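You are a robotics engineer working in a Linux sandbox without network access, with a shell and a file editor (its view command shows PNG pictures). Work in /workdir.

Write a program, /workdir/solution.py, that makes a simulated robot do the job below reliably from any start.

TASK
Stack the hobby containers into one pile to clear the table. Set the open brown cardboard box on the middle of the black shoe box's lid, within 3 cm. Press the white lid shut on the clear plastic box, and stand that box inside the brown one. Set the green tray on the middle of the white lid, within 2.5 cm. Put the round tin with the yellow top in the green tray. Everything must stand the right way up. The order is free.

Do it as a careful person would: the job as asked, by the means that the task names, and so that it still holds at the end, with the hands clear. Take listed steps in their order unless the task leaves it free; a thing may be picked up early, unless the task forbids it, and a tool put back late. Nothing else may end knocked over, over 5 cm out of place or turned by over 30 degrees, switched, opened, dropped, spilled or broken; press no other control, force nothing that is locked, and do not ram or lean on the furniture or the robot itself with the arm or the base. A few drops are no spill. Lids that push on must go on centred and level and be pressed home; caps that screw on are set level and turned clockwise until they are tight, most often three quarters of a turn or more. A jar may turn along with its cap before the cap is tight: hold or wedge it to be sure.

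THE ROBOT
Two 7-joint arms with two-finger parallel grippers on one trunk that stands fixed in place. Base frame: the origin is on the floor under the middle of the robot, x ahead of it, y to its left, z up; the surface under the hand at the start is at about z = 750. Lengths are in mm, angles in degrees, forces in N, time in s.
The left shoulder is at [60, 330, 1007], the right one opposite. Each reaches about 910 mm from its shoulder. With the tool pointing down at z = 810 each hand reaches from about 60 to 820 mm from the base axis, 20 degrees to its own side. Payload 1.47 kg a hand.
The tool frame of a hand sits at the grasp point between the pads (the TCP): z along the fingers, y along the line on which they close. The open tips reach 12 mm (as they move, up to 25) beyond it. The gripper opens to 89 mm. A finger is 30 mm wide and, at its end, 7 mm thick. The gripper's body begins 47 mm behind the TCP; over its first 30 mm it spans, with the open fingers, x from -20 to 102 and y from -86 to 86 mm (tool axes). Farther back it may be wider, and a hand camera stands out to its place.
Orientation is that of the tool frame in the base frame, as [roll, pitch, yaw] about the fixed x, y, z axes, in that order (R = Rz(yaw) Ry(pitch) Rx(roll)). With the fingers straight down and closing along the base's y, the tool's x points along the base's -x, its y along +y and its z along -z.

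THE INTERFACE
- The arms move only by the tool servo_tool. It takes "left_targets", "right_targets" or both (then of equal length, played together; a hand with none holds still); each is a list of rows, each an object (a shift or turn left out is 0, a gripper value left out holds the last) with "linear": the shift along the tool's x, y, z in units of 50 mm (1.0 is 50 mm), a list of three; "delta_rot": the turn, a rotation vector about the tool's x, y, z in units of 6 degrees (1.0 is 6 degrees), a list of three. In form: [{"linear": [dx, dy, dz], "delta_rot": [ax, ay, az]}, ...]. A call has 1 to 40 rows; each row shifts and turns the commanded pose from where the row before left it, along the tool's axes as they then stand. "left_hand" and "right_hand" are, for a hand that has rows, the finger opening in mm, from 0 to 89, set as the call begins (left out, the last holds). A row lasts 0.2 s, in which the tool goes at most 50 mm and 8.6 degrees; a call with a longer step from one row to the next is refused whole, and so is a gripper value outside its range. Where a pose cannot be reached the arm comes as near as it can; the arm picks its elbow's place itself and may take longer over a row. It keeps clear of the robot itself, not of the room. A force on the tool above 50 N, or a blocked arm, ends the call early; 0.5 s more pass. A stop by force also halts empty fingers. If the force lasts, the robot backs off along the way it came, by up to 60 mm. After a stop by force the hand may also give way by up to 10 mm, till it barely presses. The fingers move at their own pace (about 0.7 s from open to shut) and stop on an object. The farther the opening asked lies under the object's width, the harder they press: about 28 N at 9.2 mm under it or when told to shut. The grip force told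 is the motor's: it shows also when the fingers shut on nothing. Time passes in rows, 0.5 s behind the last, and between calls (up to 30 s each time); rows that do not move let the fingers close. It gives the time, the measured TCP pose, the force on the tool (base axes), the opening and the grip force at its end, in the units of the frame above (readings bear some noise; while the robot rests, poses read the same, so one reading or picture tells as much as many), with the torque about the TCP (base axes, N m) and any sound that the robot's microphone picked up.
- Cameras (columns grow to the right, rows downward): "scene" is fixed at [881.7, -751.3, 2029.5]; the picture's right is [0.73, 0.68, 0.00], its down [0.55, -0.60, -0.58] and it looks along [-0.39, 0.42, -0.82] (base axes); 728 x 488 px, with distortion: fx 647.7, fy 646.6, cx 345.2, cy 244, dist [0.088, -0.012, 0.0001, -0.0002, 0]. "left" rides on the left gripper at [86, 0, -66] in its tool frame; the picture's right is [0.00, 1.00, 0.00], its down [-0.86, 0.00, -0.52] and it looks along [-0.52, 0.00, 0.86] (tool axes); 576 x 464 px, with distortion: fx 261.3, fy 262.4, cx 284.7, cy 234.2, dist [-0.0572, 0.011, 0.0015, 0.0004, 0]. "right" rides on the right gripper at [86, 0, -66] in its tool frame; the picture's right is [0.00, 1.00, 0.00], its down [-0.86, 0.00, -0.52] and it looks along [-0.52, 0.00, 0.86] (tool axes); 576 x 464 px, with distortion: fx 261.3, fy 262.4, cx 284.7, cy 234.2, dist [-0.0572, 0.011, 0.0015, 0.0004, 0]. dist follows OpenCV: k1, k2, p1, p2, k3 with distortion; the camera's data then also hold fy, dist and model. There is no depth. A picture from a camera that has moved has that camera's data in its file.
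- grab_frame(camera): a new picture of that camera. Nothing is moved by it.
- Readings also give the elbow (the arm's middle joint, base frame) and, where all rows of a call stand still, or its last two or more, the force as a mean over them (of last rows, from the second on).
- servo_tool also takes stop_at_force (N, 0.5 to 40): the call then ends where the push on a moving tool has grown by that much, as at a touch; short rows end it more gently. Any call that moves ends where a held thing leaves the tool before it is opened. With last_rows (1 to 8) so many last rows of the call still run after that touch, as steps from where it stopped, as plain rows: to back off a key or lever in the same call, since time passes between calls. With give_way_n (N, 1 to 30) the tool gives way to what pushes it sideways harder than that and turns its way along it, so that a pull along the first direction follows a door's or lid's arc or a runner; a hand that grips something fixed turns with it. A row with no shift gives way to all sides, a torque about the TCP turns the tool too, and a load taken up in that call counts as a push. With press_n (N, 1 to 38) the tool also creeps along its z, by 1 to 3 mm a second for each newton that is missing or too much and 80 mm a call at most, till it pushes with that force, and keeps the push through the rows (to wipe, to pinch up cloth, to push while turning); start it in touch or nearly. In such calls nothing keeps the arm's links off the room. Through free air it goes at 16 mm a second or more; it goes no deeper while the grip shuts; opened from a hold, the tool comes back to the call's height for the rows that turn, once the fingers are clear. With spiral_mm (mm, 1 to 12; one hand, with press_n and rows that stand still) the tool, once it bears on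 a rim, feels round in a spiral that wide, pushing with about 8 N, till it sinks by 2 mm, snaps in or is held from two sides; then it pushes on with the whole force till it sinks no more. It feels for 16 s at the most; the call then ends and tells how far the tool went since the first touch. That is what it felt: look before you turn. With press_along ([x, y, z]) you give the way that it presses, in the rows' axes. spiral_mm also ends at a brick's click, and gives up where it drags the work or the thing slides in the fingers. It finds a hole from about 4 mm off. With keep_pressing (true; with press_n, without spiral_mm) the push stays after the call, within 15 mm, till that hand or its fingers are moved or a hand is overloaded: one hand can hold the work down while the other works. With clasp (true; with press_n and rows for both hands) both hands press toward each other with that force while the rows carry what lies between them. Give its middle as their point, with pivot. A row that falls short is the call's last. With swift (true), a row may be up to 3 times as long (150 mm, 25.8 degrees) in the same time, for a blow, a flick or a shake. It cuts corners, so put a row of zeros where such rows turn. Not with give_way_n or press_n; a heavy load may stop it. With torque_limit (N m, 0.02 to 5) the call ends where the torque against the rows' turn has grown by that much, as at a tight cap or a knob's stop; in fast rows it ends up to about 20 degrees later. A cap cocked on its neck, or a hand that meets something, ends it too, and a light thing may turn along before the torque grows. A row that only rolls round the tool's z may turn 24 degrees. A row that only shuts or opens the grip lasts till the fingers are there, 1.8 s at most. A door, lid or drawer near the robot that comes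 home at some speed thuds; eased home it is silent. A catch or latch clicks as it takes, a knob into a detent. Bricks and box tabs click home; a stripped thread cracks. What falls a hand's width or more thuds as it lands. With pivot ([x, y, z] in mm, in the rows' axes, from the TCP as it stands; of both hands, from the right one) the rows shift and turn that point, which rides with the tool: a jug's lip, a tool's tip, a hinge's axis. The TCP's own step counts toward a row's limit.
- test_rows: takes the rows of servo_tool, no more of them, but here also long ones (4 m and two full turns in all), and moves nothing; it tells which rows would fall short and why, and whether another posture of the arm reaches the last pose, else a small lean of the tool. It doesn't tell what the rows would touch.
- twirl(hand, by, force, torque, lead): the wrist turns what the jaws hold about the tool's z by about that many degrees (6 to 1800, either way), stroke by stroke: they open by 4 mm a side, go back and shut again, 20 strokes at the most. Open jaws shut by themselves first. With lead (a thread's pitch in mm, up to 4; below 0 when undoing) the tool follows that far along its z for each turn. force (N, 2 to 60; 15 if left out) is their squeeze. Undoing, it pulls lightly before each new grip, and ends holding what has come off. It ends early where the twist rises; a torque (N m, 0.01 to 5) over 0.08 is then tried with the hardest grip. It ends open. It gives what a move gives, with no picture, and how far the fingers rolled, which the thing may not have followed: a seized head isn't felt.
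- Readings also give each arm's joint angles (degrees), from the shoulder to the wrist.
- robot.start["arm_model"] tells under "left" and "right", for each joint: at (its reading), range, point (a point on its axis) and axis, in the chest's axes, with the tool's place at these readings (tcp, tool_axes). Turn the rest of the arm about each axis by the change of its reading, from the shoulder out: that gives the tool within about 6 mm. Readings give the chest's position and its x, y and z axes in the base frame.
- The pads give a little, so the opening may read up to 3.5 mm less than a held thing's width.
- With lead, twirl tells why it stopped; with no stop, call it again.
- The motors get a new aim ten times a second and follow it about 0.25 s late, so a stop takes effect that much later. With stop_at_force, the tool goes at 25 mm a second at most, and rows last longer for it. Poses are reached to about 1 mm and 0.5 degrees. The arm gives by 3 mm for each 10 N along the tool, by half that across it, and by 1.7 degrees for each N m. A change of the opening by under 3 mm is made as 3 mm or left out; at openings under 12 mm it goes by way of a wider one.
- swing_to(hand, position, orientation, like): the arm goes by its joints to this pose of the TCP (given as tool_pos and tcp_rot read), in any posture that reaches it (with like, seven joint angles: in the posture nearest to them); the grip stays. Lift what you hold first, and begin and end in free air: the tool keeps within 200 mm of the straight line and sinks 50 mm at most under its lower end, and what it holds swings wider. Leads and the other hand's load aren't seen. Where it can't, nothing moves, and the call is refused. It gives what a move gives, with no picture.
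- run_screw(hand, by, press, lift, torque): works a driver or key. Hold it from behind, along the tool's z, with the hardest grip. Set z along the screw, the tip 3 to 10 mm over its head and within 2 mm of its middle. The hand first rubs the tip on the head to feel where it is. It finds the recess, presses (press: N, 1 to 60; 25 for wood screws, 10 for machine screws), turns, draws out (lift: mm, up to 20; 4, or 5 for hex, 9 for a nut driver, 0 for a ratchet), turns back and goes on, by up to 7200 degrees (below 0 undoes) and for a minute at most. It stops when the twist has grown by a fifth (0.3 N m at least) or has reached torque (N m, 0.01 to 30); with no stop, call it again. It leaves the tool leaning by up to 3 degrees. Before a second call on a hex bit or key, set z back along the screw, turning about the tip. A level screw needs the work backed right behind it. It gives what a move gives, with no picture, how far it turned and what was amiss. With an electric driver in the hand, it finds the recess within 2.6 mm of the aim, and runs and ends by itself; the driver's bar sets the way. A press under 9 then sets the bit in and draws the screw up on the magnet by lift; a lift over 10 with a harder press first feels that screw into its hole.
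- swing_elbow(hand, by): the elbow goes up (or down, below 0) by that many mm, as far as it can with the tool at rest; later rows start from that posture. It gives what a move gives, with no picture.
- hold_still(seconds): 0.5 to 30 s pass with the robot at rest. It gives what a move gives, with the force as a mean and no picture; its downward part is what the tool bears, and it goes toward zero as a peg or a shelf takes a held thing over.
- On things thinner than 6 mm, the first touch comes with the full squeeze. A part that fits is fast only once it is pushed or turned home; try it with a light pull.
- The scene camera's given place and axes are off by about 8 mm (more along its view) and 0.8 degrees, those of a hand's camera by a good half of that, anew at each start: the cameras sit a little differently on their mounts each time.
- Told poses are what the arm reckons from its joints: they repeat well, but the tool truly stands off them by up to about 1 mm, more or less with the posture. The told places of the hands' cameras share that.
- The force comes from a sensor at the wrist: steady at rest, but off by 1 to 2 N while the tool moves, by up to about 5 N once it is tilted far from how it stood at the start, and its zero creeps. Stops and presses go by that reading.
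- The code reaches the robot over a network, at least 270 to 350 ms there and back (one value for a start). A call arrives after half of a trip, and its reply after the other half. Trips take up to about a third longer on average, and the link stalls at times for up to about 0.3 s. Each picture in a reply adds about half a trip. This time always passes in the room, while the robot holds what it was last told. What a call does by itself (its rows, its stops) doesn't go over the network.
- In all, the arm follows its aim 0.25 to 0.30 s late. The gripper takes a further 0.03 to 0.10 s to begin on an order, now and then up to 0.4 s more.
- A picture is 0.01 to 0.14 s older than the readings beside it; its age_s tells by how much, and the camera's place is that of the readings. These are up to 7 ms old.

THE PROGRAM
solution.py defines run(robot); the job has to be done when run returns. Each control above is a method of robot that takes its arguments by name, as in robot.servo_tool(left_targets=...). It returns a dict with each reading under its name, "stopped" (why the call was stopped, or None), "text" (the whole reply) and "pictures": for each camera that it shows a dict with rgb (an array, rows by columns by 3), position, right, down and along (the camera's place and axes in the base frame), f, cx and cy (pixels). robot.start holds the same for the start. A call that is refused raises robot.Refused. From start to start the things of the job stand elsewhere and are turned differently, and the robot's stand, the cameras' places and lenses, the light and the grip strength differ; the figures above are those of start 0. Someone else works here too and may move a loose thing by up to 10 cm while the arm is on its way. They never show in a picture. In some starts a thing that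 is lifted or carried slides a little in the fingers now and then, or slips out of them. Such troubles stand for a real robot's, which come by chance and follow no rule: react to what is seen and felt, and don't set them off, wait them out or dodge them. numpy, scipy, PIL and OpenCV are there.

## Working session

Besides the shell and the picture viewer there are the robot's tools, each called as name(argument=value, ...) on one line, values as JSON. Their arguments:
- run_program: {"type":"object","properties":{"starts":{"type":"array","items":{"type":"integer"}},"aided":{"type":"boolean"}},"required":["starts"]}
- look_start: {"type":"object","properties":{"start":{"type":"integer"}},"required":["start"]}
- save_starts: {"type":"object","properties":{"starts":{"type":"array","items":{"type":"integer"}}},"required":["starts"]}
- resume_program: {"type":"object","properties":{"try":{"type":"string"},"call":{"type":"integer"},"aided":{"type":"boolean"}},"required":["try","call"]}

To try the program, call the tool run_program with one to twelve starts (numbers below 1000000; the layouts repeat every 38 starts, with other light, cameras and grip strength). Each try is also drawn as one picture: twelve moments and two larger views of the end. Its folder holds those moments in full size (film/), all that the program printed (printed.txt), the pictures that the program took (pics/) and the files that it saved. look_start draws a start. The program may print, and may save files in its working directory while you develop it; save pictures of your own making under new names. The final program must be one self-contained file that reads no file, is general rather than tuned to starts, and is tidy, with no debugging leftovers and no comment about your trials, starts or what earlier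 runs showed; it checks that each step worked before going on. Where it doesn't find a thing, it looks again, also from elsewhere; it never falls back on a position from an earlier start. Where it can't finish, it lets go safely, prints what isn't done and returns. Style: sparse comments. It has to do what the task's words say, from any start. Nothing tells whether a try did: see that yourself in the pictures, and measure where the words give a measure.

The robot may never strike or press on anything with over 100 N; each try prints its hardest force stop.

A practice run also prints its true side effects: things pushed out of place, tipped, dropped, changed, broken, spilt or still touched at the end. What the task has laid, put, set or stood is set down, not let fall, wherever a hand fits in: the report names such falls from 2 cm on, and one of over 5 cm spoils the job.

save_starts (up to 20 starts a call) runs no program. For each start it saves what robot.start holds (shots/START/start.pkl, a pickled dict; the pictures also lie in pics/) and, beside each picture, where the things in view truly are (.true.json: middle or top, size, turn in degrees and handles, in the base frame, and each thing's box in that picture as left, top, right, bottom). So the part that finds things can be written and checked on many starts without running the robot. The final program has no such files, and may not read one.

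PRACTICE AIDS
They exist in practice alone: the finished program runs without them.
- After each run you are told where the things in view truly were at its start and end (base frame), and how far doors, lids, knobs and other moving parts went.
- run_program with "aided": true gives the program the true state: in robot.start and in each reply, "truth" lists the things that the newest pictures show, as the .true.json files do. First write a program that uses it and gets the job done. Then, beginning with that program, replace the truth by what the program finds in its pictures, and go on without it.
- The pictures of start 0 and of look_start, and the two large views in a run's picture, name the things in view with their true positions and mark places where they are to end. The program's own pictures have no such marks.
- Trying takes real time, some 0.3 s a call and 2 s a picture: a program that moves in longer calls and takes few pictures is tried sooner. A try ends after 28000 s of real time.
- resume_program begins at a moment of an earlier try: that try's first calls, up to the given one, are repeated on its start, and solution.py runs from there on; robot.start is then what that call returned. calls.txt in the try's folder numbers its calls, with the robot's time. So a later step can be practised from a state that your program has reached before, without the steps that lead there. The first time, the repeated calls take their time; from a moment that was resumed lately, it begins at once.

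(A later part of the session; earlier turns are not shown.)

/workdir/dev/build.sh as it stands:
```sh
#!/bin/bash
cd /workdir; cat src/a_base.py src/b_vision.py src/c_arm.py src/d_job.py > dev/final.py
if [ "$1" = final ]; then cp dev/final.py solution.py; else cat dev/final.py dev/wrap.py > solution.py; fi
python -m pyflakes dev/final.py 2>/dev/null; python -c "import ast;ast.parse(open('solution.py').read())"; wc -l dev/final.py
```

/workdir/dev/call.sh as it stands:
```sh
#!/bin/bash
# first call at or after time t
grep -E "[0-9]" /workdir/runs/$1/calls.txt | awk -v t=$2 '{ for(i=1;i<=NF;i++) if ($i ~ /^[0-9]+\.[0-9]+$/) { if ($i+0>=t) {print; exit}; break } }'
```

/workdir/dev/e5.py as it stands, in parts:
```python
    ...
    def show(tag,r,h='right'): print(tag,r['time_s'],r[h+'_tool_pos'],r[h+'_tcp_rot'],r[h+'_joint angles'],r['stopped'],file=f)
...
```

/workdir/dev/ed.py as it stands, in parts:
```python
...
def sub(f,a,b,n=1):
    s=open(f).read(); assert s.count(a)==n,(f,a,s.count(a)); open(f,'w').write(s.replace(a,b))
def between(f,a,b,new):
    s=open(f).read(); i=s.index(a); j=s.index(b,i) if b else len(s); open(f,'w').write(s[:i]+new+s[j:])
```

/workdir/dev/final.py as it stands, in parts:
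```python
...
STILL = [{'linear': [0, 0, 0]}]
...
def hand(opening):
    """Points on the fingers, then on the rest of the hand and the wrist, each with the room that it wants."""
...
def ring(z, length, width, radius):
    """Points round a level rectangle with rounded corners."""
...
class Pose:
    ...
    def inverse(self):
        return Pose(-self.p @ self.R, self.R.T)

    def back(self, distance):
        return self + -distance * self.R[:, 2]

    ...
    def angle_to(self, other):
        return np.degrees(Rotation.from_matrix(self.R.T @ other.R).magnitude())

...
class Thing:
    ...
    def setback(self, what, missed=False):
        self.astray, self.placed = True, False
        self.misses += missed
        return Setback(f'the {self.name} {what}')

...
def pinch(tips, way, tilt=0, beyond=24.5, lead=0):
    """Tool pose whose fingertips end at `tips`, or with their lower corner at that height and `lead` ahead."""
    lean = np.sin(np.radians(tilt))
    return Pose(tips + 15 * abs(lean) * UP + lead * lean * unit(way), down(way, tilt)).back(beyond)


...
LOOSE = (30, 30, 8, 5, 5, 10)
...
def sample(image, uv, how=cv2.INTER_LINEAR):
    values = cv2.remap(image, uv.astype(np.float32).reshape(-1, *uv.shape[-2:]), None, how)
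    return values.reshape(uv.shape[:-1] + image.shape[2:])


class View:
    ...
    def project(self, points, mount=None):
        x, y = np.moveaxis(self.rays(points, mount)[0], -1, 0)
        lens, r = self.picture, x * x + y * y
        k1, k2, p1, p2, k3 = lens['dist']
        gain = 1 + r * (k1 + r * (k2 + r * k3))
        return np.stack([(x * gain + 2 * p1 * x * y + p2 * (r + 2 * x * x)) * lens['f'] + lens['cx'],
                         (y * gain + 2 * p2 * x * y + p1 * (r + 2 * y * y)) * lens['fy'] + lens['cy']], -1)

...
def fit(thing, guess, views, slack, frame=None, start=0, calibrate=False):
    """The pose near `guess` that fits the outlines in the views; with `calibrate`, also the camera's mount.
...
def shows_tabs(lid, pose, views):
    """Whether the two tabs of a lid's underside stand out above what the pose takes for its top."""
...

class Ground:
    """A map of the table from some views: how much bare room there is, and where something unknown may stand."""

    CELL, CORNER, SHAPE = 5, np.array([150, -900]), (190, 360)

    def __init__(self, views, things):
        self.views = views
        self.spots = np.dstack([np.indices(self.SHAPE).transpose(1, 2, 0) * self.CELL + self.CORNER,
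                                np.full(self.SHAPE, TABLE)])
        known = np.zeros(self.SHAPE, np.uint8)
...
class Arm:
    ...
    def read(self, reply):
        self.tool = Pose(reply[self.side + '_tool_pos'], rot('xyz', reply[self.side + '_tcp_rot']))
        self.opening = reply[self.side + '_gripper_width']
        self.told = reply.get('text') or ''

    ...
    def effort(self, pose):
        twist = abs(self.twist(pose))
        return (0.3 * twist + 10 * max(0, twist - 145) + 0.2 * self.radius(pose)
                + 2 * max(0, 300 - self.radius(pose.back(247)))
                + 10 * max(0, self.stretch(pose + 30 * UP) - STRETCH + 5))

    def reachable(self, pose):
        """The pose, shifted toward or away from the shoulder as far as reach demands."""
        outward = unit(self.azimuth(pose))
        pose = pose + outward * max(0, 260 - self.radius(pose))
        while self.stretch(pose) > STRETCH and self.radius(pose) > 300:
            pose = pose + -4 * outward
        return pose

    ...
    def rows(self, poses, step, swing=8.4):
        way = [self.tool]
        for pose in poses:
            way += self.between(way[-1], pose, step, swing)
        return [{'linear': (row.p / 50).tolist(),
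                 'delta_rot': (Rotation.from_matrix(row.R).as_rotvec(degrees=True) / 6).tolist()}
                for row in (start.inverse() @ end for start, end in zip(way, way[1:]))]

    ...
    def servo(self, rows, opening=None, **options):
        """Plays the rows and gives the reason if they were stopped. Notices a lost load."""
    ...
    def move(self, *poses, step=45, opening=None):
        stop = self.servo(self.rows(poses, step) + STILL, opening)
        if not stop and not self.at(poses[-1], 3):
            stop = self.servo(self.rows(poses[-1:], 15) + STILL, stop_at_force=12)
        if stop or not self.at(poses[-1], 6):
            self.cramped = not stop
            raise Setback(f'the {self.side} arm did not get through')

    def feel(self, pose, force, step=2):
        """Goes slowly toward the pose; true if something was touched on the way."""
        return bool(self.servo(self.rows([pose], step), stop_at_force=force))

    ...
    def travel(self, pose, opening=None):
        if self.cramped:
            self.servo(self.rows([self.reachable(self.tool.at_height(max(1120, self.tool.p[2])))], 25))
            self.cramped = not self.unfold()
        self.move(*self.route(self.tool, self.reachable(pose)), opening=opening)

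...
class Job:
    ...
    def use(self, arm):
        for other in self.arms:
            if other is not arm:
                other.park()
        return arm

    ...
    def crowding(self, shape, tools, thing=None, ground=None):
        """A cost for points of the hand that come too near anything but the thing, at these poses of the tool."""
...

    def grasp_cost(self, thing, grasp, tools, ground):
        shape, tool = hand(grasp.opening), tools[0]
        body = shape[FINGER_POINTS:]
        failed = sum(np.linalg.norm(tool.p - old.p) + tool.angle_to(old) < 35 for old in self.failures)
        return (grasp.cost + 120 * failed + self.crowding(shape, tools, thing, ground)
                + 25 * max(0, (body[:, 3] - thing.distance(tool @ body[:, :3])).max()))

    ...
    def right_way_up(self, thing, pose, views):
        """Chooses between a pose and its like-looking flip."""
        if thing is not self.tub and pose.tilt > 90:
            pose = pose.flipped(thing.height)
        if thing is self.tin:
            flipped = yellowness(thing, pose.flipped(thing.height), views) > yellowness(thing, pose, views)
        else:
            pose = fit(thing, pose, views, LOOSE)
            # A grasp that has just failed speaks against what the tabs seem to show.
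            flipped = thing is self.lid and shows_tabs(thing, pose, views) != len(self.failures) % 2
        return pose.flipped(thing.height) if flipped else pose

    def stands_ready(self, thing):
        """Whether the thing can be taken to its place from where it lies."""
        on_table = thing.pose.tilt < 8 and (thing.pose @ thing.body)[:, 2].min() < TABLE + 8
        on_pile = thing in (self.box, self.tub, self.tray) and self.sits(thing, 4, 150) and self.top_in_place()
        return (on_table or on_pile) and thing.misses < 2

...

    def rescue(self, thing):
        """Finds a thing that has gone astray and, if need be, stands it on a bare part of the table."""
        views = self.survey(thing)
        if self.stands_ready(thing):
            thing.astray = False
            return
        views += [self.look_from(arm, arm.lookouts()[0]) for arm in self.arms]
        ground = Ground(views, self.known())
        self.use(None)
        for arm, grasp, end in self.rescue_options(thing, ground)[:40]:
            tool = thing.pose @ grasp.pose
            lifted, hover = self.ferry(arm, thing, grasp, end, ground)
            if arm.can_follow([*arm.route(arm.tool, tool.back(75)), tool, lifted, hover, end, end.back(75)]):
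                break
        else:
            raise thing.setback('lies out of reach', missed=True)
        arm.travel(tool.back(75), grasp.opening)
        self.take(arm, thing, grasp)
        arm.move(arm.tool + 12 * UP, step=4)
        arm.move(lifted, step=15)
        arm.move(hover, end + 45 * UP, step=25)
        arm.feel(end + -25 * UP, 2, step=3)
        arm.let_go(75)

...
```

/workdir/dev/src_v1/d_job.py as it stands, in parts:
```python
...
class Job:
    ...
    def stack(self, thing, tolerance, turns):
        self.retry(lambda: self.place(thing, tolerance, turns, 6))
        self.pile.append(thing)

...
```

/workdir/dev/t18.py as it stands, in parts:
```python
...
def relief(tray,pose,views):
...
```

```bash
cd /workdir && cat dev/base.py; cat dev/e26.py; cat dev/ed.py; cat dev/sum.py; cat dev/lg.sh
```

```text
def _setup(robot, mounts):
    st=robot.start
    if 'arm_model' not in st: st['arm_model']={s:{'point':[[60,g*330,0]]} for s,g in (('left',1),('right',-1))}
    job=Job(robot); job.right.mount[:],job.left.mount[:]=mounts
    return job
_hook(Arm,'look',lambda v,a:_log('TRUE',_TR.get('parts tray',{}).get('centre'),_TR.get('parts tray',{}).get('tilt')))
A=[(0,3),(0,3),(5,0),(8,7),(25,0)]; B=[(0,4),(0,4),(4,0),(10,5),(25,0)]; C=[(0,5),(0,5),(14,3),(25,0)]
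FLICKS=[(3.5,A),(3.5,B),(3.5,C),(5,A),(5,B),(5,C),(2.5,A),(2.5,B),(2.5,C),(6,A),(6,B),(6,C)]
def _job(robot):
    job=_setup(robot,([2.5, 0.45, 11.67, 0.25, 0.67, 0.39],[-3.87, 1.36, -3.19, -0.19, 0.46, 0.41]))
    arm,tray=job.right,job.tray
    def true():
        t=_TR['parts tray']; return Pose(t['centre'],rot('z',23+wrap(t['yaw']-23,180))),t['tilt']
    def by(*shifts):
        arm.servo([{'linear':(np.array(s)@arm.tool.R/50).tolist()} for s in shifts]+STILL)
    def see(*way):
        arm.move(*way,Pose(true()[0].p,arm.tool.R).at_height(980),step=25); arm.look()
    def flick(d,rows):
        T,tilt=true(); out=T.R[:,1]
        p=Pose(T@[0,45,8],down(bearing(out)))@Pose([15-d,0,-fingertip(0)])
        arm.move(p+60*UP,p+10*UP,opening=0); arm.feel(p+-6*UP,2); top=arm.tool
        by(*[a*out-b*UP for a,b in rows]); got=arm.tool.p-top.p
        see(top+(70*out+15*UP),top+(110*out+130*UP))
        return got@out,got[2],(true()[0].p-T.p)@out
    def push(s):
        T,tilt=true(); out=T.R[:,1]*s
        q=Pose(T.p+(25+fingertip(0))*UP,down(bearing(T.R[:,1])))
        arm.move((q+-50*out).at_height(940),q+-50*out); arm.move(q+15*out,step=8); see(q+130*UP)
    def drag(y):
        T,tilt=true()
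        if np.linalg.norm(T.p[:2]-[500,y])>45:
            q=Pose(T.p+((8 if tilt>90 else -6.5)+fingertip(0))*UP,down(bearing(T.R[:,1]))); arm.move(q+70*UP,q+10*UP,opening=0); arm.feel(q+-5*UP,2); by(-2*UP)
            by(*[(np.array([500,y,T.p[2]])-T.p)/10]*10); see(arm.tool+130*UP)
    arm.move(Pose([600,-380,950],down(113)),opening=0); arm.look()
    for d,rows in FLICKS:
        for k in range(5):
            if true()[1]<10:
                drag(-450); flick((4,2,7,3,5)[k],[(0,4),(0,4),(4,0),(8,5)]); _log('BACK',true()[1])
                if 80<true()[1]<100: push(1)
        if true()[1]<170: _log('NOT FLIPPED',true()[1]); break
        drag(-420)
        r=flick(d,rows)
        _log('RESULT',d,'ABC'[[A,B,C].index(rows)],'tilt',true()[1],'finger, moved',np.array(r))
        if 80<true()[1]<100: push(-1)
_run=_job
A,B,C,D=('/workdir/src/%s.py'%n for n in ('a_base','b_vision','c_arm','d_job'))
W='/workdir/dev/wrap.py'
def sub(f,a,b,n=1):
    s=open(f).read(); assert s.count(a)==n,(f,a,s.count(a)); open(f,'w').write(s.replace(a,b))
def between(f,a,b,new):
    s=open(f).read(); i=s.index(a); j=s.index(b,i) if b else len(s); open(f,'w').write(s[:i]+new+s[j:])
import sys,glob,re,pickle,numpy as np
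SH={'black shoe box':'shoe','brown box':'box','clear box':'tub','white lid':'lid','green tray':'tray','round tin':'tin'}
for d in sorted(glob.glob(f'/workdir/runs/{sys.argv[1]}_*'),key=lambda s:int(s.split('start')[-1])):
    L=open(d+'/log.txt').read()
    for k,v in SH.items(): L=L.replace(k,v)
    out=[]; opt=None
    for l in L.split('\n'):
        t=l[:6].strip().split('.')[0]
        if ' SAY ' in l: out.append(t+' '+l.split('SAY ')[1].replace('Trying again: ','').replace('the ','')[:44])
        elif 'CRASH' in l or 'Error' in l: out.append(l[:100])
        elif 'NUDGE' in l: out.append('N')
        elif 'LEVEL' in l: out.append('L'+l.split()[-1])
        elif 'SURVEY' in l:
            m=re.search(r'\[([-\d., ]+)\] y\S+ t(\S+)(?: ERR \[([-\d., ]+)\] \S+ \(true t(\d+))?',l); p=eval(m[1])
            out.append('S(%.0f,%.0f,%.0f t%.0f/%s e%.0f)'%(*p,float(m[2]),m[4],np.linalg.norm(eval(m[3])) if m[3] else -1))
        elif 'OPTION' in l: opt=l.split('OPTION ')[1].split()
        elif 'CAN False' in l: out.append('x')
        elif 'CAN True' in l: out.append('R(%s%s l%.0f c%.0f >%.0f)'%(opt[0][0],opt[1],float(opt[3]),float(opt[5]),float(opt[7])))
    print(d.split('start')[-1]+':',' '.join(out))
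#!/bin/bash
# dev/lg.sh run_start t0 t1 [s]   (s: hide servo lines)
awk -v a=$2 -v b=$3 '$1+0>=a && $1+0<=b' /workdir/runs/$1/log.txt | { if [ -n "$4" ]; then grep -vE "^ *[0-9.]+     [lr] "; else cat; fi; } | sed -E "s/\(.*hand\): the force on the tool changed.*/TOUCH/; s/'(left|right)_hand'/h/; s/stop_at_force/saf/" | tr -s ' ' | cut -c1-170
```

```bash
cd /workdir && cp -r src src_ctx7 && cat > dev/p1.py <<'EOF'
exec(open('/workdir/dev/ed.py').read())
sub(B,'''class Ground:
''','''def relief(tray, pose, views):
    """Above zero if the face that the pose takes for the tray's open one shows its shaded walls, below if it is plain."""
    lines = pose @ np.stack([ring(16, 129 - 2 * i, 89 - 2 * i, 25 - i) for i in np.linspace(5, 21, 9)], 1)
    spreads = []
    for view in views:
        if (pose.inverse() @ view.told.p)[2] > 50:
            uv = view.project(lines)
            green = sample(view.rgb, uv)[sample(view.free, uv, cv2.INTER_NEAREST).all(1), :, 1]
            spreads += list(np.ptp(green, axis=1) / green.mean(1))
    return np.median(spreads) - 0.12 if spreads else 0.0


class Ground:
''')
between(D,'''        if thing is self.tin:
            flipped = yellowness''','''    def stands_ready''','''        if thing is not self.tin:
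            pose = fit(thing, pose, views, LOOSE)
        if thing in (self.tin, self.tray):
            sign = yellowness if thing is self.tin else relief
            flipped = sign(thing, pose.flipped(thing.height), views) > sign(thing, pose, views)
        else:
            # Two failed grasps speak against what the tabs seem to show.
            flipped = thing is self.lid and shows_tabs(thing, pose, views) != len(self.failures) // 2 % 2
        return pose.flipped(thing.height) if flipped else pose

''')
sub(D,'''        failed = sum(np.linalg.norm(tool.p - old.p) + tool.angle_to(old) < 35 for old in self.failures)
        return (grasp.cost + 120 * failed + self.crowding(shape, tools, thing, ground)
''','''        return (grasp.cost + 120 * self.failed_at(tool) + self.crowding(shape, tools, thing, ground)
''')
sub(D,'''    def grasp_cost(self''','''    def failed_at(self, tool):
        return sum(np.linalg.norm(tool.p - old.p) + tool.angle_to(old) < 35 for old in self.failures)

    def grasp_cost(self''')
sub(D,'''    def rescue(self, thing):
''','''    def roll_over(self, tray, ground):
        """Rights a tray that lies upside down: a fingertip presses on one long edge and draws it down and away."""
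        def cost(arm, edge):
            sweep = [edge @ Pose([out, 0, 5]) for out in (8, 50, 100)]
            return arm.effort(edge) + 120 * self.failed_at(edge) + self.crowding(hand(0), sweep, tray, ground)

        edges = [tray.pose.flipped(tray.height) @ pinch([0, s * (tray.half[1] + 15), tray.height], 90 * s)
                 for s in (1, -1)]
        arm, edge = min(product(self.arms, edges), key=lambda option: cost(*option))
        self.failures.append(edge)
        arm.travel(edge @ Pose([8, 0, -50]), 0)
        if arm.feel(edge @ Pose([8, 0, 9]), 3, step=4):
            raise tray.setback('cannot be got at from the side', missed=True)
        # Pushing the wall a little tells exactly where it is.
        arm.feel(edge @ Pose([-5, 0, 9]), 3)
        edge = arm.tool @ Pose([-3.5, 0, -9])
        arm.move(edge @ Pose([6, 0, 9]), edge @ Pose([6, 0, -8]), edge.back(8), step=8)
        if arm.feel(edge.back(-6), 2):
            stroke = [arm.tool @ Pose([out, 0, depth]) for out, depth in ((0, 5), (0, 10), (14, 13), (39, 13))]
            arm.servo(arm.rows(stroke, 45) + STILL)
        arm.move(edge @ Pose([70, 0, -15]), arm.reachable(edge @ Pose([110, 0, -130])), step=25)

    def rescue(self, thing):
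''')
sub(D,'''        self.use(None)
        for arm, grasp, end''','''        self.use(None)
        if thing is self.tray and thing.pose.tilt > 150:
            return self.roll_over(thing, ground)
        for arm, grasp, end''')
EOF
python dev/p1.py && python dev/res.py 041_start22 814 'box,tub,lid'
```

```text
1452 dev/final.py
376 814.3 s servo_tool
```

resume_program(try="041_start22", call=376, aided=true)

```text
start 22: the program ran to its end; ended at 1076 s after 125 calls; force stops 0; side effects: food box/cap was dropped, not set down; parts tray was dropped, not set down; wax tin was dropped, not set down; picture: runs/062_start22/film.png
truly, at the start (base frame, mm): kit box middle [417.0, 432.0, 768.0], turned -73.0 degrees; box lid middle [440.0, 0.0, 852.0], turned 0.0 degrees; lidded parts box middle [428.0, -557.0, 780.0], turned 111.0 degrees; kit box top [417.0, 432.0, 751.0], turned -73.0 degrees; parts tray middle [738.0, -208.0, 758.0], turned 0.0 degrees; lid middle [510.0, -230.0, 763.0], turned -90.0 degrees; tin of beeswax middle [610.0, 200.0, 762.0], turned -90.0 degrees; parts tray top [738.0, -208.0, 751.0], turned 0.0 degrees; shoe box middle [440.0, 0.0, 808.0], turned 0.0 degrees; side panel middle [735.0, 90.0, 807.0], turned 18.0 degrees; front bumper middle [643.0, -23.0, 751.0], turned -12.0 degrees; rear bumper middle [667.0, 10.0, 751.0], turned -49.0 degrees; hub disc middle [686.0, 33.0, 751.0], turned -25.0 degrees; windscreen frame middle [735.0, 118.0, 789.0], turned 108.0 degrees; steering wheel middle [738.0, 104.0, 771.0], turned 108.0 degrees; side panel middle [730.0, 106.0, 757.0], turned 18.0 degrees
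truly, at the end (base frame, mm): kit box middle [439.0, -1.0, 888.0], turned -90.0 degrees; box lid middle [439.0, -2.0, 852.0], turned 0.0 degrees; lidded parts box middle [434.0, -16.0, 902.0], turned 178.0 degrees; parts tray middle [434.0, -16.0, 948.0], turned -2.0 degrees; lid middle [434.0, -16.0, 931.0], turned 178.0 degrees; tin of beeswax middle [434.0, -17.0, 954.0], turned 169.0 degrees; parts tray top [434.0, -16.0, 941.0], turned -2.0 degrees
Trying again: the round tin slipped out.
complete
```

```bash
cd /workdir && python dev/sum.py 062; dev/lg.sh 062_start22 0 2000 | grep -vE "FOLLOW|TRACK" | head -150; ls runs/062_start22 | grep -v pkl; cat runs/062_start22/printed.txt
```

```text
22: S(626,-404,769 t176/178 e2) S(574,-298,747 t1/0 e3) 993 tin slipped out. S(611,200,751 t6/0 e1) 1072 complete
 0.0 CAL right [2.5, 0.45, 11.67, 0.25, 0.67, 0.39]
 0.0 CAL left [-3.87, 1.36, -3.19, -0.19, 0.46, 0.41]
 816.2 l 3 {h: 89.0} [341.1, 450.4, 1099.3] [179.9, 0.0, -0.1] F [0.32, -0.15, 0.34] w 88.5 
 818.3 r 3 {h: 89.0} [671.0, -260.8, 1090.4] [179.8, 0.2, 0.1] F [-0.41, -0.07, -0.07] w 88.9 
 819.6 r 2 [651.3, -263.0, 1119.8] [179.8, 0.1, 0.1] F [-0.3, -0.1, -0.1] w 88.9 
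 822.4 UNFOLD right True
 823.7 r 2 [340.0, -451.0, 1100.0] [179.9, 0.1, 0.0] F [-0.3, 0.0, 0.1] w 88.9 
 823.7 SEE 0 old black shoe box 1.00 [440.3, -0.6, 750.0] y0.4 t0.0
 823.7 SEE 0 old brown box 1.00 [440.6, 0.4, 870.0] y90.3 t0.0 ERR [-1.4, 1.6, 0.0] 0.3 (true t0)
 823.7 SEE 0 old clear box 1.00 [442.5, -16.5, 871.5] y178.2 t0.0 ERR [-8.5, 0.2, 0.0] 0.2 (true t0)
 823.7 SEE 0 old white lid 1.00 [434.5, -17.1, 922.0] y177.7 t0.0 ERR [-0.5, 1.1, -0.5] -0.3 (true t0)
 823.7 SEE 0 old green tray 1.00 [738.1, -209.3, 750.0] y0.1 t0.0 ERR [178.5, 133.6, -2.0] -22.9 (true t178)
 824.8 UNFOLD right True
 826.0 UNFOLD left True
 829.1 r 11 [616.8, -320.9, 1170.0] [180.0, 0.1, -79.9] F [-0.4, -0.1, -0.2] w 88.9 
 833.0 r 12 [610.5, -231.7, 1171.4] [-180.0, -0.3, 10.2] F [-0.4, -0.2, 0.1] w 88.9 
 836.9 r 12 [587.0, -147.2, 1170.3] [180.0, 0.1, 99.9] F [-0.4, -0.1, -0.1] w 88.9 
 836.9 SEARCH 0 green tray 1.00 [627.4, -402.7, 770.3] y22.3 t174.0 ERR [1.0, -0.4, 2.4] -0.7 (true t178)
 841.0 r 9 [626.4, -402.3, 1009.4] [-179.8, -0.1, 102.6] F [-0.4, 0.0, 0.1] w 88.9 
 845.6 r 15 [627.2, -401.8, 1009.7] [-179.9, -0.1, -7.2] F [-0.3, 0.0, 0.0] w 88.9 
 850.0 r 15 [627.2, -401.6, 1009.6] [-179.8, 0.0, -116.8] F [-0.4, 0.0, 0.0] w 88.9 
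 850.0 SEARCH 3 green tray 1.00 [626.7, -403.5, 767.7] y-156.8 t179.3 ERR [0.2, -1.7, -0.3] 0.2 (true t178)
 850.0 SURVEY green tray misses 0 [626.5, -403.8, 769.2] y-156.7 t175.9 ERR [0.1, -1.4, 1.2] 0.3 (true t178)
 855.7 r 16 [339.9, -449.1, 1100.4] [-179.9, 0.0, -0.3] F [-0.2, 0.0, -0.1] w 88.9 
 856.8 l 1 [340.3, 449.9, 1119.8] [179.9, 0.0, -0.1] F [0.2, -0.1, 0.0] w 88.5 
 858.0 UNFOLD left True
 861.3 l 12 [479.7, 480.1, 1201.1] [179.9, 0.0, 90.1] F [0.1, -0.3, 0.1] w 88.5 
 865.1 l 12 [339.6, 449.6, 1099.4] [-180.0, 0.0, -0.2] F [0.3, -0.4, 0.2] w 88.5 
 868.5 r 12 [480.2, -479.5, 1200.3] [179.9, -0.2, -89.9] F [-0.4, 0.0, -0.1] w 88.9 
 872.5 r 12 [340.1, -450.0, 1099.7] [-180.0, -0.1, 0.0] F [-0.2, 0.0, 0.0] w 88.9 
 877.3 r 20 {h: 0.0} [598.2, -346.8, 846.5] [178.0, -3.6, 113.5] F [-0.1, -0.1, 0.0] w 0.0 
 881.3 r 15 {'saf': 3} [598.8, -342.9, 788.3] [177.4, -3.3, 113.5] F [-0.3, -0.2, 0.1] w 0.0 
 883.6 r 7 {'saf': 3} [605.5, -354.6, 788.2] [177.9, -3.6, 112.9] F [-0.3, 0.1, 0.0] w 0.0 
 885.7 r 6 [606.7, -359.1, 805.1] [177.9, -3.6, 113.0] F [-0.3, 0.0, -0.1] w 0.0 
 888.2 r 8 {'saf': 2} [606.9, -358.2, 793.2] [177.9, -3.5, 113.0] F [-0.2, -0.2, 0.4] w 0.0 row 8 TOUCH
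 890.1 r 5 [591.9, -321.6, 782.8] [177.9, -3.5, 113.0] F [-0.2, 0.1, 0.0] w 0.0 
 892.6 r 8 [562.4, -266.4, 933.1] [177.9, -3.6, 113.0] F [0.0, 0.1, 0.0] w 0.0 
 899.5 r 30 [589.3, -504.1, 1170.0] [180.0, -0.2, -97.5] F [-0.3, -0.1, 0.0] w 0.0 
 903.4 r 12 [612.9, -402.1, 1170.4] [-179.9, 0.1, -7.5] F [-0.3, -0.2, 0.1] w 0.0 
 907.1 r 12 [616.4, -296.5, 1170.5] [-180.0, 0.1, 82.9] F [-0.3, -0.3, 0.0] w 0.0 
 907.1 SEARCH 8 green tray 0.94 [572.8, -297.4, 766.1] y35.0 t176.5 ERR [-0.4, -0.7, 0.2] 0.0 (true t0)
 911.0 r 6 [572.7, -297.3, 1009.2] [179.9, 0.1, 113.3] F [-0.5, -0.1, 0.0] w 0.0 
 915.4 r 15 [573.3, -297.0, 1010.9] [-179.8, -0.1, 3.6] F [-0.4, -0.1, -0.2] w 0.0 
 919.9 r 15 [573.6, -298.2, 1009.3] [-179.8, -0.1, -106.2] F [-0.3, 0.0, 0.1] w 0.0 
 919.9 SEARCH 11 green tray 1.00 [572.7, -298.5, 748.5] y-145.3 t1.2 ERR [-1.0, -1.1, -1.5] -0.3 (true t0)
 919.9 SURVEY green tray misses 0 [573.6, -298.0, 747.1] y-144.9 t1.1 ERR [0.1, -1.2, -2.9] 0.1 (true t0)
 926.7 r 20 [437.2, -14.7, 1107.7] [-179.8, 0.2, 39.9] F [-0.1, -0.1, -0.1] w 0.0 
 930.5 r 12 [572.8, -297.9, 922.2] [-179.9, 0.1, 3.5] F [-0.1, -0.4, 0.1] w 0.0 
 930.5 SEE 15 inspect green tray 0.94 [574.4, -297.8, 750.0] y-144.9 t0.0 ERR [0.6, -1.5, -0.0] 0.1 (true t0)
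 930.5 PLAN green tray right [0.0, 43.5, 29.0] head 35.1 tilt 0.0
 934.1 r 11 {h: 26.0} [598.7, -333.7, 939.4] [-180.0, 0.0, 35.0] F [-0.2, 0.0, 0.1] w 25.9 
 934.1 SEE 16 confirm green tray 0.92 [574.4, -298.3, 750.0] y-144.6 t0.0 ERR [0.4, -1.9, -0.0] 0.4 (true t0)
 936.7 r 6 [600.9, -333.4, 806.3] [180.0, 0.1, 35.4] F [-0.3, -0.1, -0.1] w 25.9 
 936.7 SEE 17 confirm green tray 0.90 [574.2, -297.8, 750.0] y-144.7 t0.0 ERR [0.5, -1.3, -0.0] 0.3 (true t0)
 938.6 r 2 [599.6, -333.2, 806.8] [180.0, 0.1, 35.4] F [-0.1, -0.2, 0.0] w 25.9 
 941.1 r 7 {'saf': 3} [599.2, -333.3, 778.4] [-179.9, -0.4, 35.4] F [-0.3, -0.1, 0.1] w 25.9 
 943.0 r 3 {h: 0.0} [599.3, -333.3, 778.8] [-179.9, -0.4, 35.4] F [-0.3, -0.09, 0.16] w 2.1 
 945.2 r 4 [599.1, -333.3, 790.7] [-179.9, -0.4, 35.3] F [-0.3, -0.1, -0.2] w 2.1 
 948.1 r 10 [599.6, -332.1, 1013.7] [-179.9, -0.4, 35.4] F [-0.2, 0.0, -0.6] w 2.1 
 951.5 r 12 [433.9, -60.9, 1012.3] [-179.5, 0.7, -2.1] F [-0.1, -0.2, -0.2] w 2.1 
 953.5 r 2 [433.1, -62.3, 1012.5] [-178.8, 0.0, -2.1] F [-0.3, 0.0, -0.4] w 2.1 
 955.4 r 4 {'saf': 4} [432.2, -60.1, 994.0] [-178.5, 0.4, -2.1] F [-0.2, -0.1, -0.2] w 2.1 
 958.7 r 16 {'saf': 2} [433.5, -60.8, 975.6] [-178.5, 0.2, -2.1] F [-0.4, 0.0, 0.8] w 2.1 row 13 TOUCH
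 960.5 r 3 {h: 20.0} [432.3, -61.6, 975.7] [-178.5, 0.1, -2.1] F [-0.24, -0.11, 0.16] w 19.9 
 962.1 r 4 [432.6, -62.6, 1011.1] [-178.5, 0.1, -2.1] F [-0.2, 0.0, -0.2] w 19.9 
 962.1 LETGO
 964.7 r 8 [434.6, -15.8, 1115.3] [-179.9, 0.0, 40.0] F [-0.3, 0.0, -0.1] w 19.9 
 964.7 SEE 20 inspect green tray 0.75 [435.2, -16.4, 939.0] y178.0 t0.0 ERR [1.2, -0.4, -1.0] -0.0 (true t0)
 968.5 r 11 [339.7, -450.3, 1101.0] [179.7, -0.1, 0.1] F [-0.2, 0.2, 0.2] w 19.9 
 971.8 l 12 [480.6, 481.1, 1199.7] [180.0, 0.1, 90.3] F [0.1, -0.3, -0.3] w 88.5 
 971.8 SEE 21 overviews round tin 1.00 [611.0, 201.1, 750.0] y-0.2 t0.0 ERR [-1.1, 1.0, 0.0] 0.0 (true t0)
 977.0 l 17 [609.3, 200.6, 932.2] [179.8, 0.1, -13.3] F [0.1, 0.0, 0.2] w 88.5 
 977.0 SEE 22 inspect round tin 1.00 [610.3, 199.7, 750.0] y2.3 t0.0 ERR [0.3, 0.3, -0.0] 0.0 (true t0)
 977.0 PLAN round tin left [0.0, 0.0, 20.5] head -30.2 tilt 0.0
 979.3 l 4 {h: 89.0} [609.7, 199.3, 930.9] [-179.7, 0.0, -30.5] F [0.5, -0.2, -0.1] w 88.5 
 979.3 SEE 23 confirm round tin 1.00 [610.3, 199.7, 750.0] y-0.2 t0.0 ERR [0.3, 0.3, -0.0] 0.0 (true t0)
 982.0 l 6 [610.9, 200.2, 802.3] [179.9, 0.0, -30.0] F [0.2, 0.0, 0.0] w 88.5 
 982.0 SEE 24 confirm round tin 1.00 [609.9, 199.3, 750.0] y0.8 t0.0 ERR [0.7, -0.1, -0.0] 0.0 (true t0)
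 983.8 l 2 [610.2, 199.3, 802.6] [179.9, 0.0, -30.0] F [0.1, 0.0, -0.1] w 88.5 
 986.5 l 9 {'saf': 3} [610.0, 198.9, 770.0] [179.9, 0.0, -30.0] F [0.2, -0.1, 0.0] w 88.5 
 988.2 l 3 {h: 60.0} [609.8, 199.0, 770.5] [179.9, 0.0, -30.0] F [0.18, -0.07, 0.28] w 74.5 
 990.5 l 4 [609.4, 198.9, 782.0] [179.9, 0.0, -30.0] F [0.1, -0.2, -0.9] w 74.5 
 993.1 l 11 [609.0, 198.7, 980.4] [179.9, 0.0, -30.0] F [0.4, -0.3, -0.2] w 59.5 row 9 (left hand): the held thing left the tool; the commanded p ['heard: thud']
 993.1 SAY Trying again: the round tin slipped out.
 994.9 l 3 {h: 86.0} [609.3, 198.6, 980.6] [179.9, 0.0, -30.0] F [0.32, -0.14, -0.03] w 85.8 
 997.2 l 7 [609.2, 198.6, 1055.4] [179.9, 0.0, -30.0] F [0.3, 0.0, -0.4] w 85.8 
 997.2 LETGO
1000.2 l 10 [568.0, 99.2, 1170.3] [-179.8, 0.0, -103.6] F [0.4, 0.2, 0.2] w 85.8 
1003.9 l 12 [602.6, 199.7, 1169.9] [-180.0, 0.0, -13.4] F [0.0, 0.1, -0.1] w 85.8 
1007.8 l 12 [617.4, 306.2, 1170.1] [-179.9, 0.1, 76.5] F [0.0, 0.0, 0.1] w 85.8 
1007.8 SEARCH 26 round tin 1.00 [614.9, 198.2, 750.5] y-98.6 t4.5 ERR [0.9, 1.0, 0.5] 0.0 (true t0)
1012.1 l 6 [614.4, 198.1, 1009.6] [-179.9, 0.1, 96.5] F [0.1, -0.2, 0.3] w 85.8 
1016.6 l 15 [614.2, 198.1, 1009.7] [-179.8, 0.0, -13.3] F [0.0, -0.2, -0.1] w 85.8 
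1021.0 l 15 [613.8, 197.8, 1010.0] [-180.0, 0.2, -123.5] F [0.1, -0.1, 0.2] w 85.8 
1021.0 SEARCH 29 round tin 1.00 [612.7, 198.4, 774.7] y-83.1 t174.5 ERR [-0.2, -1.0, 0.8] 0.0 (true t0)
1021.0 SURVEY round tin misses 0 [611.3, 200.2, 750.8] y-83.1 t5.5 ERR [-0.2, -1.0, 0.8] 0.0 (true t0)
1027.4 l 17 [340.0, 450.0, 1099.6] [180.0, 0.0, 0.2] F [0.3, -0.3, 0.1] w 85.8 
1030.7 r 11 [433.3, -19.8, 1115.3] [-179.9, 0.2, 39.5] F [-0.3, -0.1, -0.5] w 19.9 
1034.6 r 11 [341.6, -450.6, 1099.2] [-179.7, -0.3, 0.1] F [-0.5, 0.0, -0.1] w 19.9 
1038.2 l 13 [611.0, 198.2, 934.9] [179.9, 0.3, -13.2] F [0.0, -0.2, 0.3] w 85.8 
1038.2 SEE 33 inspect round tin 1.00 [613.1, 199.1, 750.0] y-81.2 t0.0 ERR [-0.1, 0.1, -0.0] 0.0 (true t0)
1038.2 PLAN round tin left [0.0, 0.0, 20.5] head 6.9 tilt 0.0
1040.5 l 4 {h: 89.0} [613.3, 199.2, 930.2] [179.9, -0.2, 6.8] F [0.0, 0.0, 0.1] w 88.5 
1040.5 SEE 34 confirm round tin 1.00 [612.8, 199.3, 750.0] y-81.7 t0.0 ERR [-0.3, -0.2, -0.0] 0.0 (true t0)
1043.1 l 6 [612.2, 199.0, 802.1] [180.0, 0.0, 6.6] F [0.2, 0.0, 0.3] w 88.5 
1043.1 SEE 35 confirm round tin 1.00 [613.0, 199.0, 750.0] y-81.5 t0.0 ERR [0.0, 0.0, -0.0] 0.0 (true t0)
1044.9 l 2 [613.4, 199.9, 802.5] [-180.0, 0.0, 7.1] F [0.0, 0.0, 0.4] w 88.5 
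1047.7 l 9 {'saf': 3} [612.7, 198.5, 769.5] [-179.9, 0.0, 6.6] F [-0.1, -0.1, 0.2] w 88.5 
1049.3 l 3 {h: 60.0} [612.7, 198.4, 769.8] [-180.0, 0.0, 6.6] F [-0.13, 0.04, 0.51] w 73.8 
1051.6 l 4 [612.5, 199.0, 782.2] [-179.9, 0.0, 6.6] F [-0.1, -0.4, -1.0] w 73.8 
1054.7 l 11 [612.6, 198.3, 1019.0] [-179.9, 0.0, 6.6] F [-0.1, 0.1, -0.8] w 73.8 
1058.2 l 13 [435.9, -16.1, 1020.7] [180.0, 0.2, -92.2] F [0.6, -0.1, -0.9] w 73.8 
1060.0 l 2 [434.2, -16.1, 1020.5] [-179.7, -0.2, -92.2] F [0.1, -0.5, -0.7] w 73.8 
1061.9 l 5 {'saf': 4} [433.7, -16.8, 995.9] [-179.7, -0.1, -91.7] F [0.1, -0.1, -0.6] w 73.8 
1066.8 l 24 {'saf': 2} [433.6, -17.0, 961.5] [-179.7, -0.1, -91.7] F [0.3, -0.4, 0.3] w 73.8 row 20 TOUCH
1068.4 l 3 {h: 86.0} [433.5, -17.0, 961.5] [-179.7, -0.1, -91.7] F [0.31, -0.31, 0.37] w 86.4 
1070.2 l 4 [433.3, -16.6, 1005.8] [-179.7, -0.1, -91.7] F [0.0, -0.1, 0.3] w 86.4 
1070.2 LETGO
1072.5 l 7 [433.6, -15.7, 1124.7] [-180.0, -0.2, -43.2] F [0.1, 0.1, 0.3] w 86.4 
1072.5 SEE 38 inspect round tin 0.97 [433.8, -16.8, 940.5] y177.1 t0.0 ERR [0.2, -0.1, -1.5] 0.0 (true t0)
1072.5 SAY complete
1076.3 l 12 [338.5, 450.2, 1100.8] [179.9, -0.1, 0.2] F [0.2, -0.4, 0.3] w 86.4 
calls.txt
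film
film.png
log.txt
pics
printed.txt
solution.py
Trying again: the round tin slipped out.
complete
```

```bash
cd /workdir && for r in 039 040 041; do for d in runs/${r}_*; do echo "$d slips: $(grep -o 'the [a-z ]* slipped' $d/log.txt | awk '{print $(NF-1)}' | tr '\n' ' ') thuds $(grep -c thud $d/log.txt) end $(tail -1 $d/log.txt | cut -c1-7)"; done; done; python dev/sum.py 041; ls runs | tail -25; ls runs/041_start22 | grep -v pkl
```

```text
runs/039_start26 slips: lid lid lid  thuds 1 end  931.5 
runs/039_start28 slips:  thuds 0 end  314.8 
runs/039_start30 slips:  thuds 0 end  355.2 
runs/039_start32 slips: tin  thuds 0 end  397.4 
runs/039_start34 slips:  thuds 0 end  327.1 
runs/039_start35 slips:  thuds 0 end  337.4 
runs/039_start36 slips: lid tray tin tin  thuds 3 end  687.5 
runs/039_start37 slips:  thuds 0 end  358.5 
runs/039_start8 slips:  thuds 0 end  349.1 
runs/040_start100 slips: box tray  thuds 0 end  450.9 
runs/040_start101 slips:  thuds 0 end  321.7 
runs/040_start102 slips:  thuds 0 end  313.2 
runs/040_start103 slips:  thuds 0 end  314.8 
runs/040_start104 slips: tray  thuds 0 end  368.0 
runs/040_start105 slips:  thuds 0 end  328.0 
runs/040_start106 slips:  thuds 0 end  334.2 
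runs/040_start107 slips: lid lid  thuds 0 end  696.2 
runs/040_start108 slips: lid tray  thuds 0 end  447.1 
runs/040_start109 slips:  thuds 0 end  382.2 
runs/040_start110 slips: box  thuds 1 end  408.1 
runs/040_start26 slips: box box box  thuds 1 end  630.6 
runs/041_start0 slips: lid  thuds 1 end  386.2 
runs/041_start10 slips: tray  thuds 0 end  442.6 
runs/041_start107 slips: lid  thuds 0 end  597.7 
runs/041_start11 slips:  thuds 0 end  330.0 
runs/041_start17 slips: lid lid lid lid lid tray tray  thuds 3 end 1658.3 
runs/041_start2 slips:  thuds 0 end  379.1 
runs/041_start22 slips: lid lid lid lid lid lid tray  thuds 3 end 1226.3 
runs/041_start3 slips: lid lid lid lid lid lid lid  thuds 4 end 1301.8 
runs/041_start33 slips:  thuds 0 end  394.0 
runs/041_start36 slips: box box box box lid lid lid tray  thuds 2 end  961.1 
0: 181 lid slipped out. S(408,-183,755 t4/3 e1) N L4.6 L3.5 382 The pile is complete.
2: 122 tub has been moved. N N L4.5 L2.9 375 The pile is complete.
3: 181 lid slipped out. S(457,-177,755 t4/3 e1) 243 lid slipped out. S(471,206,765 t16/16 e2) R(l3 l16 c253 >0) 303 lid is not free to be gripped. S(470,202,781 t163/16 e2) R(l35 l40 c0 >70) 364 lid is not free to be gripped. S(471,206,764 t13/13 e2) R(r2 l13 c38 >0) S(391,-413,755 t4/3 e2) 513 lid slipped out. S(404,97,911 t52/51 e2) R(l6 l52 c0 >0) 579 lid is not between fingers. S(401,108,920 t132/47 e2) R(l41 l8 c0 >70) 641 lid is not between fingers. S(400,95,908 t48/47 e2) R(l66 l42 c45 >26) S(377,536,756 t3/3 e2) 788 lid slipped out. S(392,407,755 t3/3 e2) 851 lid slipped out. S(394,436,756 t3/3 e2) 916 lid slipped out. S(314,580,771 t178/157 e50) R(l17 l54 c2 >70) S(379,364,756 t4/3 e2) 1060 lid slipped out. S(379,329,756 t3/3 e2) N L4.9 L3.6 1202 tray has been moved. 1298 The pile is complete.
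10: 80 box has been moved. N N N N L4.5 L2.5 319 tray slipped out. S(711,-220,747 t0/0 e3) 438 The pile is complete.
11: N N L4.8 L2.9 326 The pile is complete.
17: 198 lid slipped out. S(545,-144,770 t179/180 e3) R(r35 l57 c0 >70) S(384,-242,755 t4/3 e0) 330 lid is not between fingers. S(384,-242,772 t176/3 e0) R(r17 l55 c0 >70) 395 lid is not free to be gripped. S(383,-240,755 t4/3 e0) R(r3 l4 c0 >0) 465 lid slipped out. S(408,-250,755 t4/3 e1) 528 lid slipped out. S(574,-300,782 t174/174 e3) R(r52 l39 c0 >74) S(370,-430,770 t179/180 e3) R(r35 l55 c0 >70) 683 lid slipped out. S(333,-167,770 t179/180 e4) R(r42 l65 c0 >70) S(409,-467,755 t4/3 e1) 834 lid slipped out. S(477,532,770 t180/180 e4) R(l28 l45 c0 >74) S(294,283,753 t0/77 e139) 1007 lid is not between fingers. S(297,279,753 t0/180 e4) 1080 lid is not between fingers. S(299,275,770 t180/180 e4) R(l46 l45 c0 >74) S(524,500,771 t178/179 e3) R(l35 l58 c0 >70) S(412,405,755 t3/3 e2) N L4.2 L3.0 1402 tray slipped out. S(509,-375,755 t10/8 e1) R(r8 l10 c0 >0) 1464 tray slipped out. S(508,-376,755 t10/8 e1) R(r24 l10 c0 >0) S(385,-170,748 t1/0 e2) 1654 The pile is complete.
22: 181 lid slipped out. S(509,-229,755 t4/3 e1) 241 lid slipped out. S(454,-205,756 t4/3 e1) 302 lid slipped out. S(537,350,754 t3/3 e1) 378 lid slipped out. S(318,148,753 t4/4 e1) 457 lid slipped out. S(443,-12,932 t9/9 e0) R(l3 l9 c0 >0) 523 lid is not between fingers. S(447,-23,948 t171/9 e1) R(l11 l49 c0 >70) 590 lid is not between fingers. S(449,-20,932 t9/9 e1) R(r6 l9 c0 >0) 667 lid slipped out. S(464,-295,755 t3/3 e1) N L4.7 L3.6 810 tray slipped out. S(627,-403,754 t4/178 e2) 860 tray is not free to be gripped. S(628,-406,754 t4/178 e2) 911 tray is not free to be gripped. S(628,-404,754 t4/178 e3) R(r16 l4 c0 >0) 971 tray is not free to be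 gripped. S(625,-404,754 t4/178 e2) R(r20 l4 c0 >0) 1031 tray is not free to be gripped. S(623,-405,753 t4/178 e2) R(r20 l4 c8 >0) 1094 tray is not free to be gripped. S(626,-404,754 t4/178 e2) R(r31 l23 c25 >0) 1154 tray is not free to be gripped. S(625,-402,754 t4/178 e2) R(r17 l22 c25 >0) 1216 tray is not free to be gripped. 1220 Stopped: tray cannot be gripped. Not done: s
33: N N L5.2 L3.7 390 The pile is complete.
36: 143 tub slipped out. S(276,-283,812 t180/180 e1) R(r31 l25 c25 >118) 209 tub slipped out. S(304,-276,811 t178/180 e30) R(r31 l23 c21 >118) 278 tub slipped out. S(570,-237,758 t15/14 e1) R(r0 l9 c0 >0) 350 tub slipped out. S(456,-376,750 t2/0 e1) 465 lid slipped out. S(526,-113,755 t4/3 e1) 533 lid slipped out. S(537,-97,755 t4/3 e0) 601 lid slipped out. S(527,-105,769 t180/180 e3) R(r11 l56 c0 >70) S(498,-395,755 t3/3 e0) N L4.5 L3.3 835 tray slipped out. S(697,-133,747 t1/0 e3) 957 The pile is complete.
107: 182 lid slipped out. S(493,15,926 t15/15 e1) R(r5 l15 c60 >0) 247 lid is not between fingers. S(482,13,944 t163/16 e0) x x R(l23 l42 c0 >65) 310 lid is not free to be gripped. S(481,17,926 t16/16 e0) R(l6 l16 c0 >0) S(431,314,754 t3/3 e1) N L4.2 L2.4 594 The pile is complete.
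041_start22
041_start3
041_start33
041_start36
042_start3
043_start3
044_start3
045_start3
046_start1
047_start1
048_start1
049_start1
050_start1
051_start22
052_start22
053_start22
054_start22
055_start22
056_start22
057_start22
058_start22
059_start22
060_start22
061_start22
062_start22
calls.txt
film
film.png
log.txt
pics
printed.txt
solution.py
```

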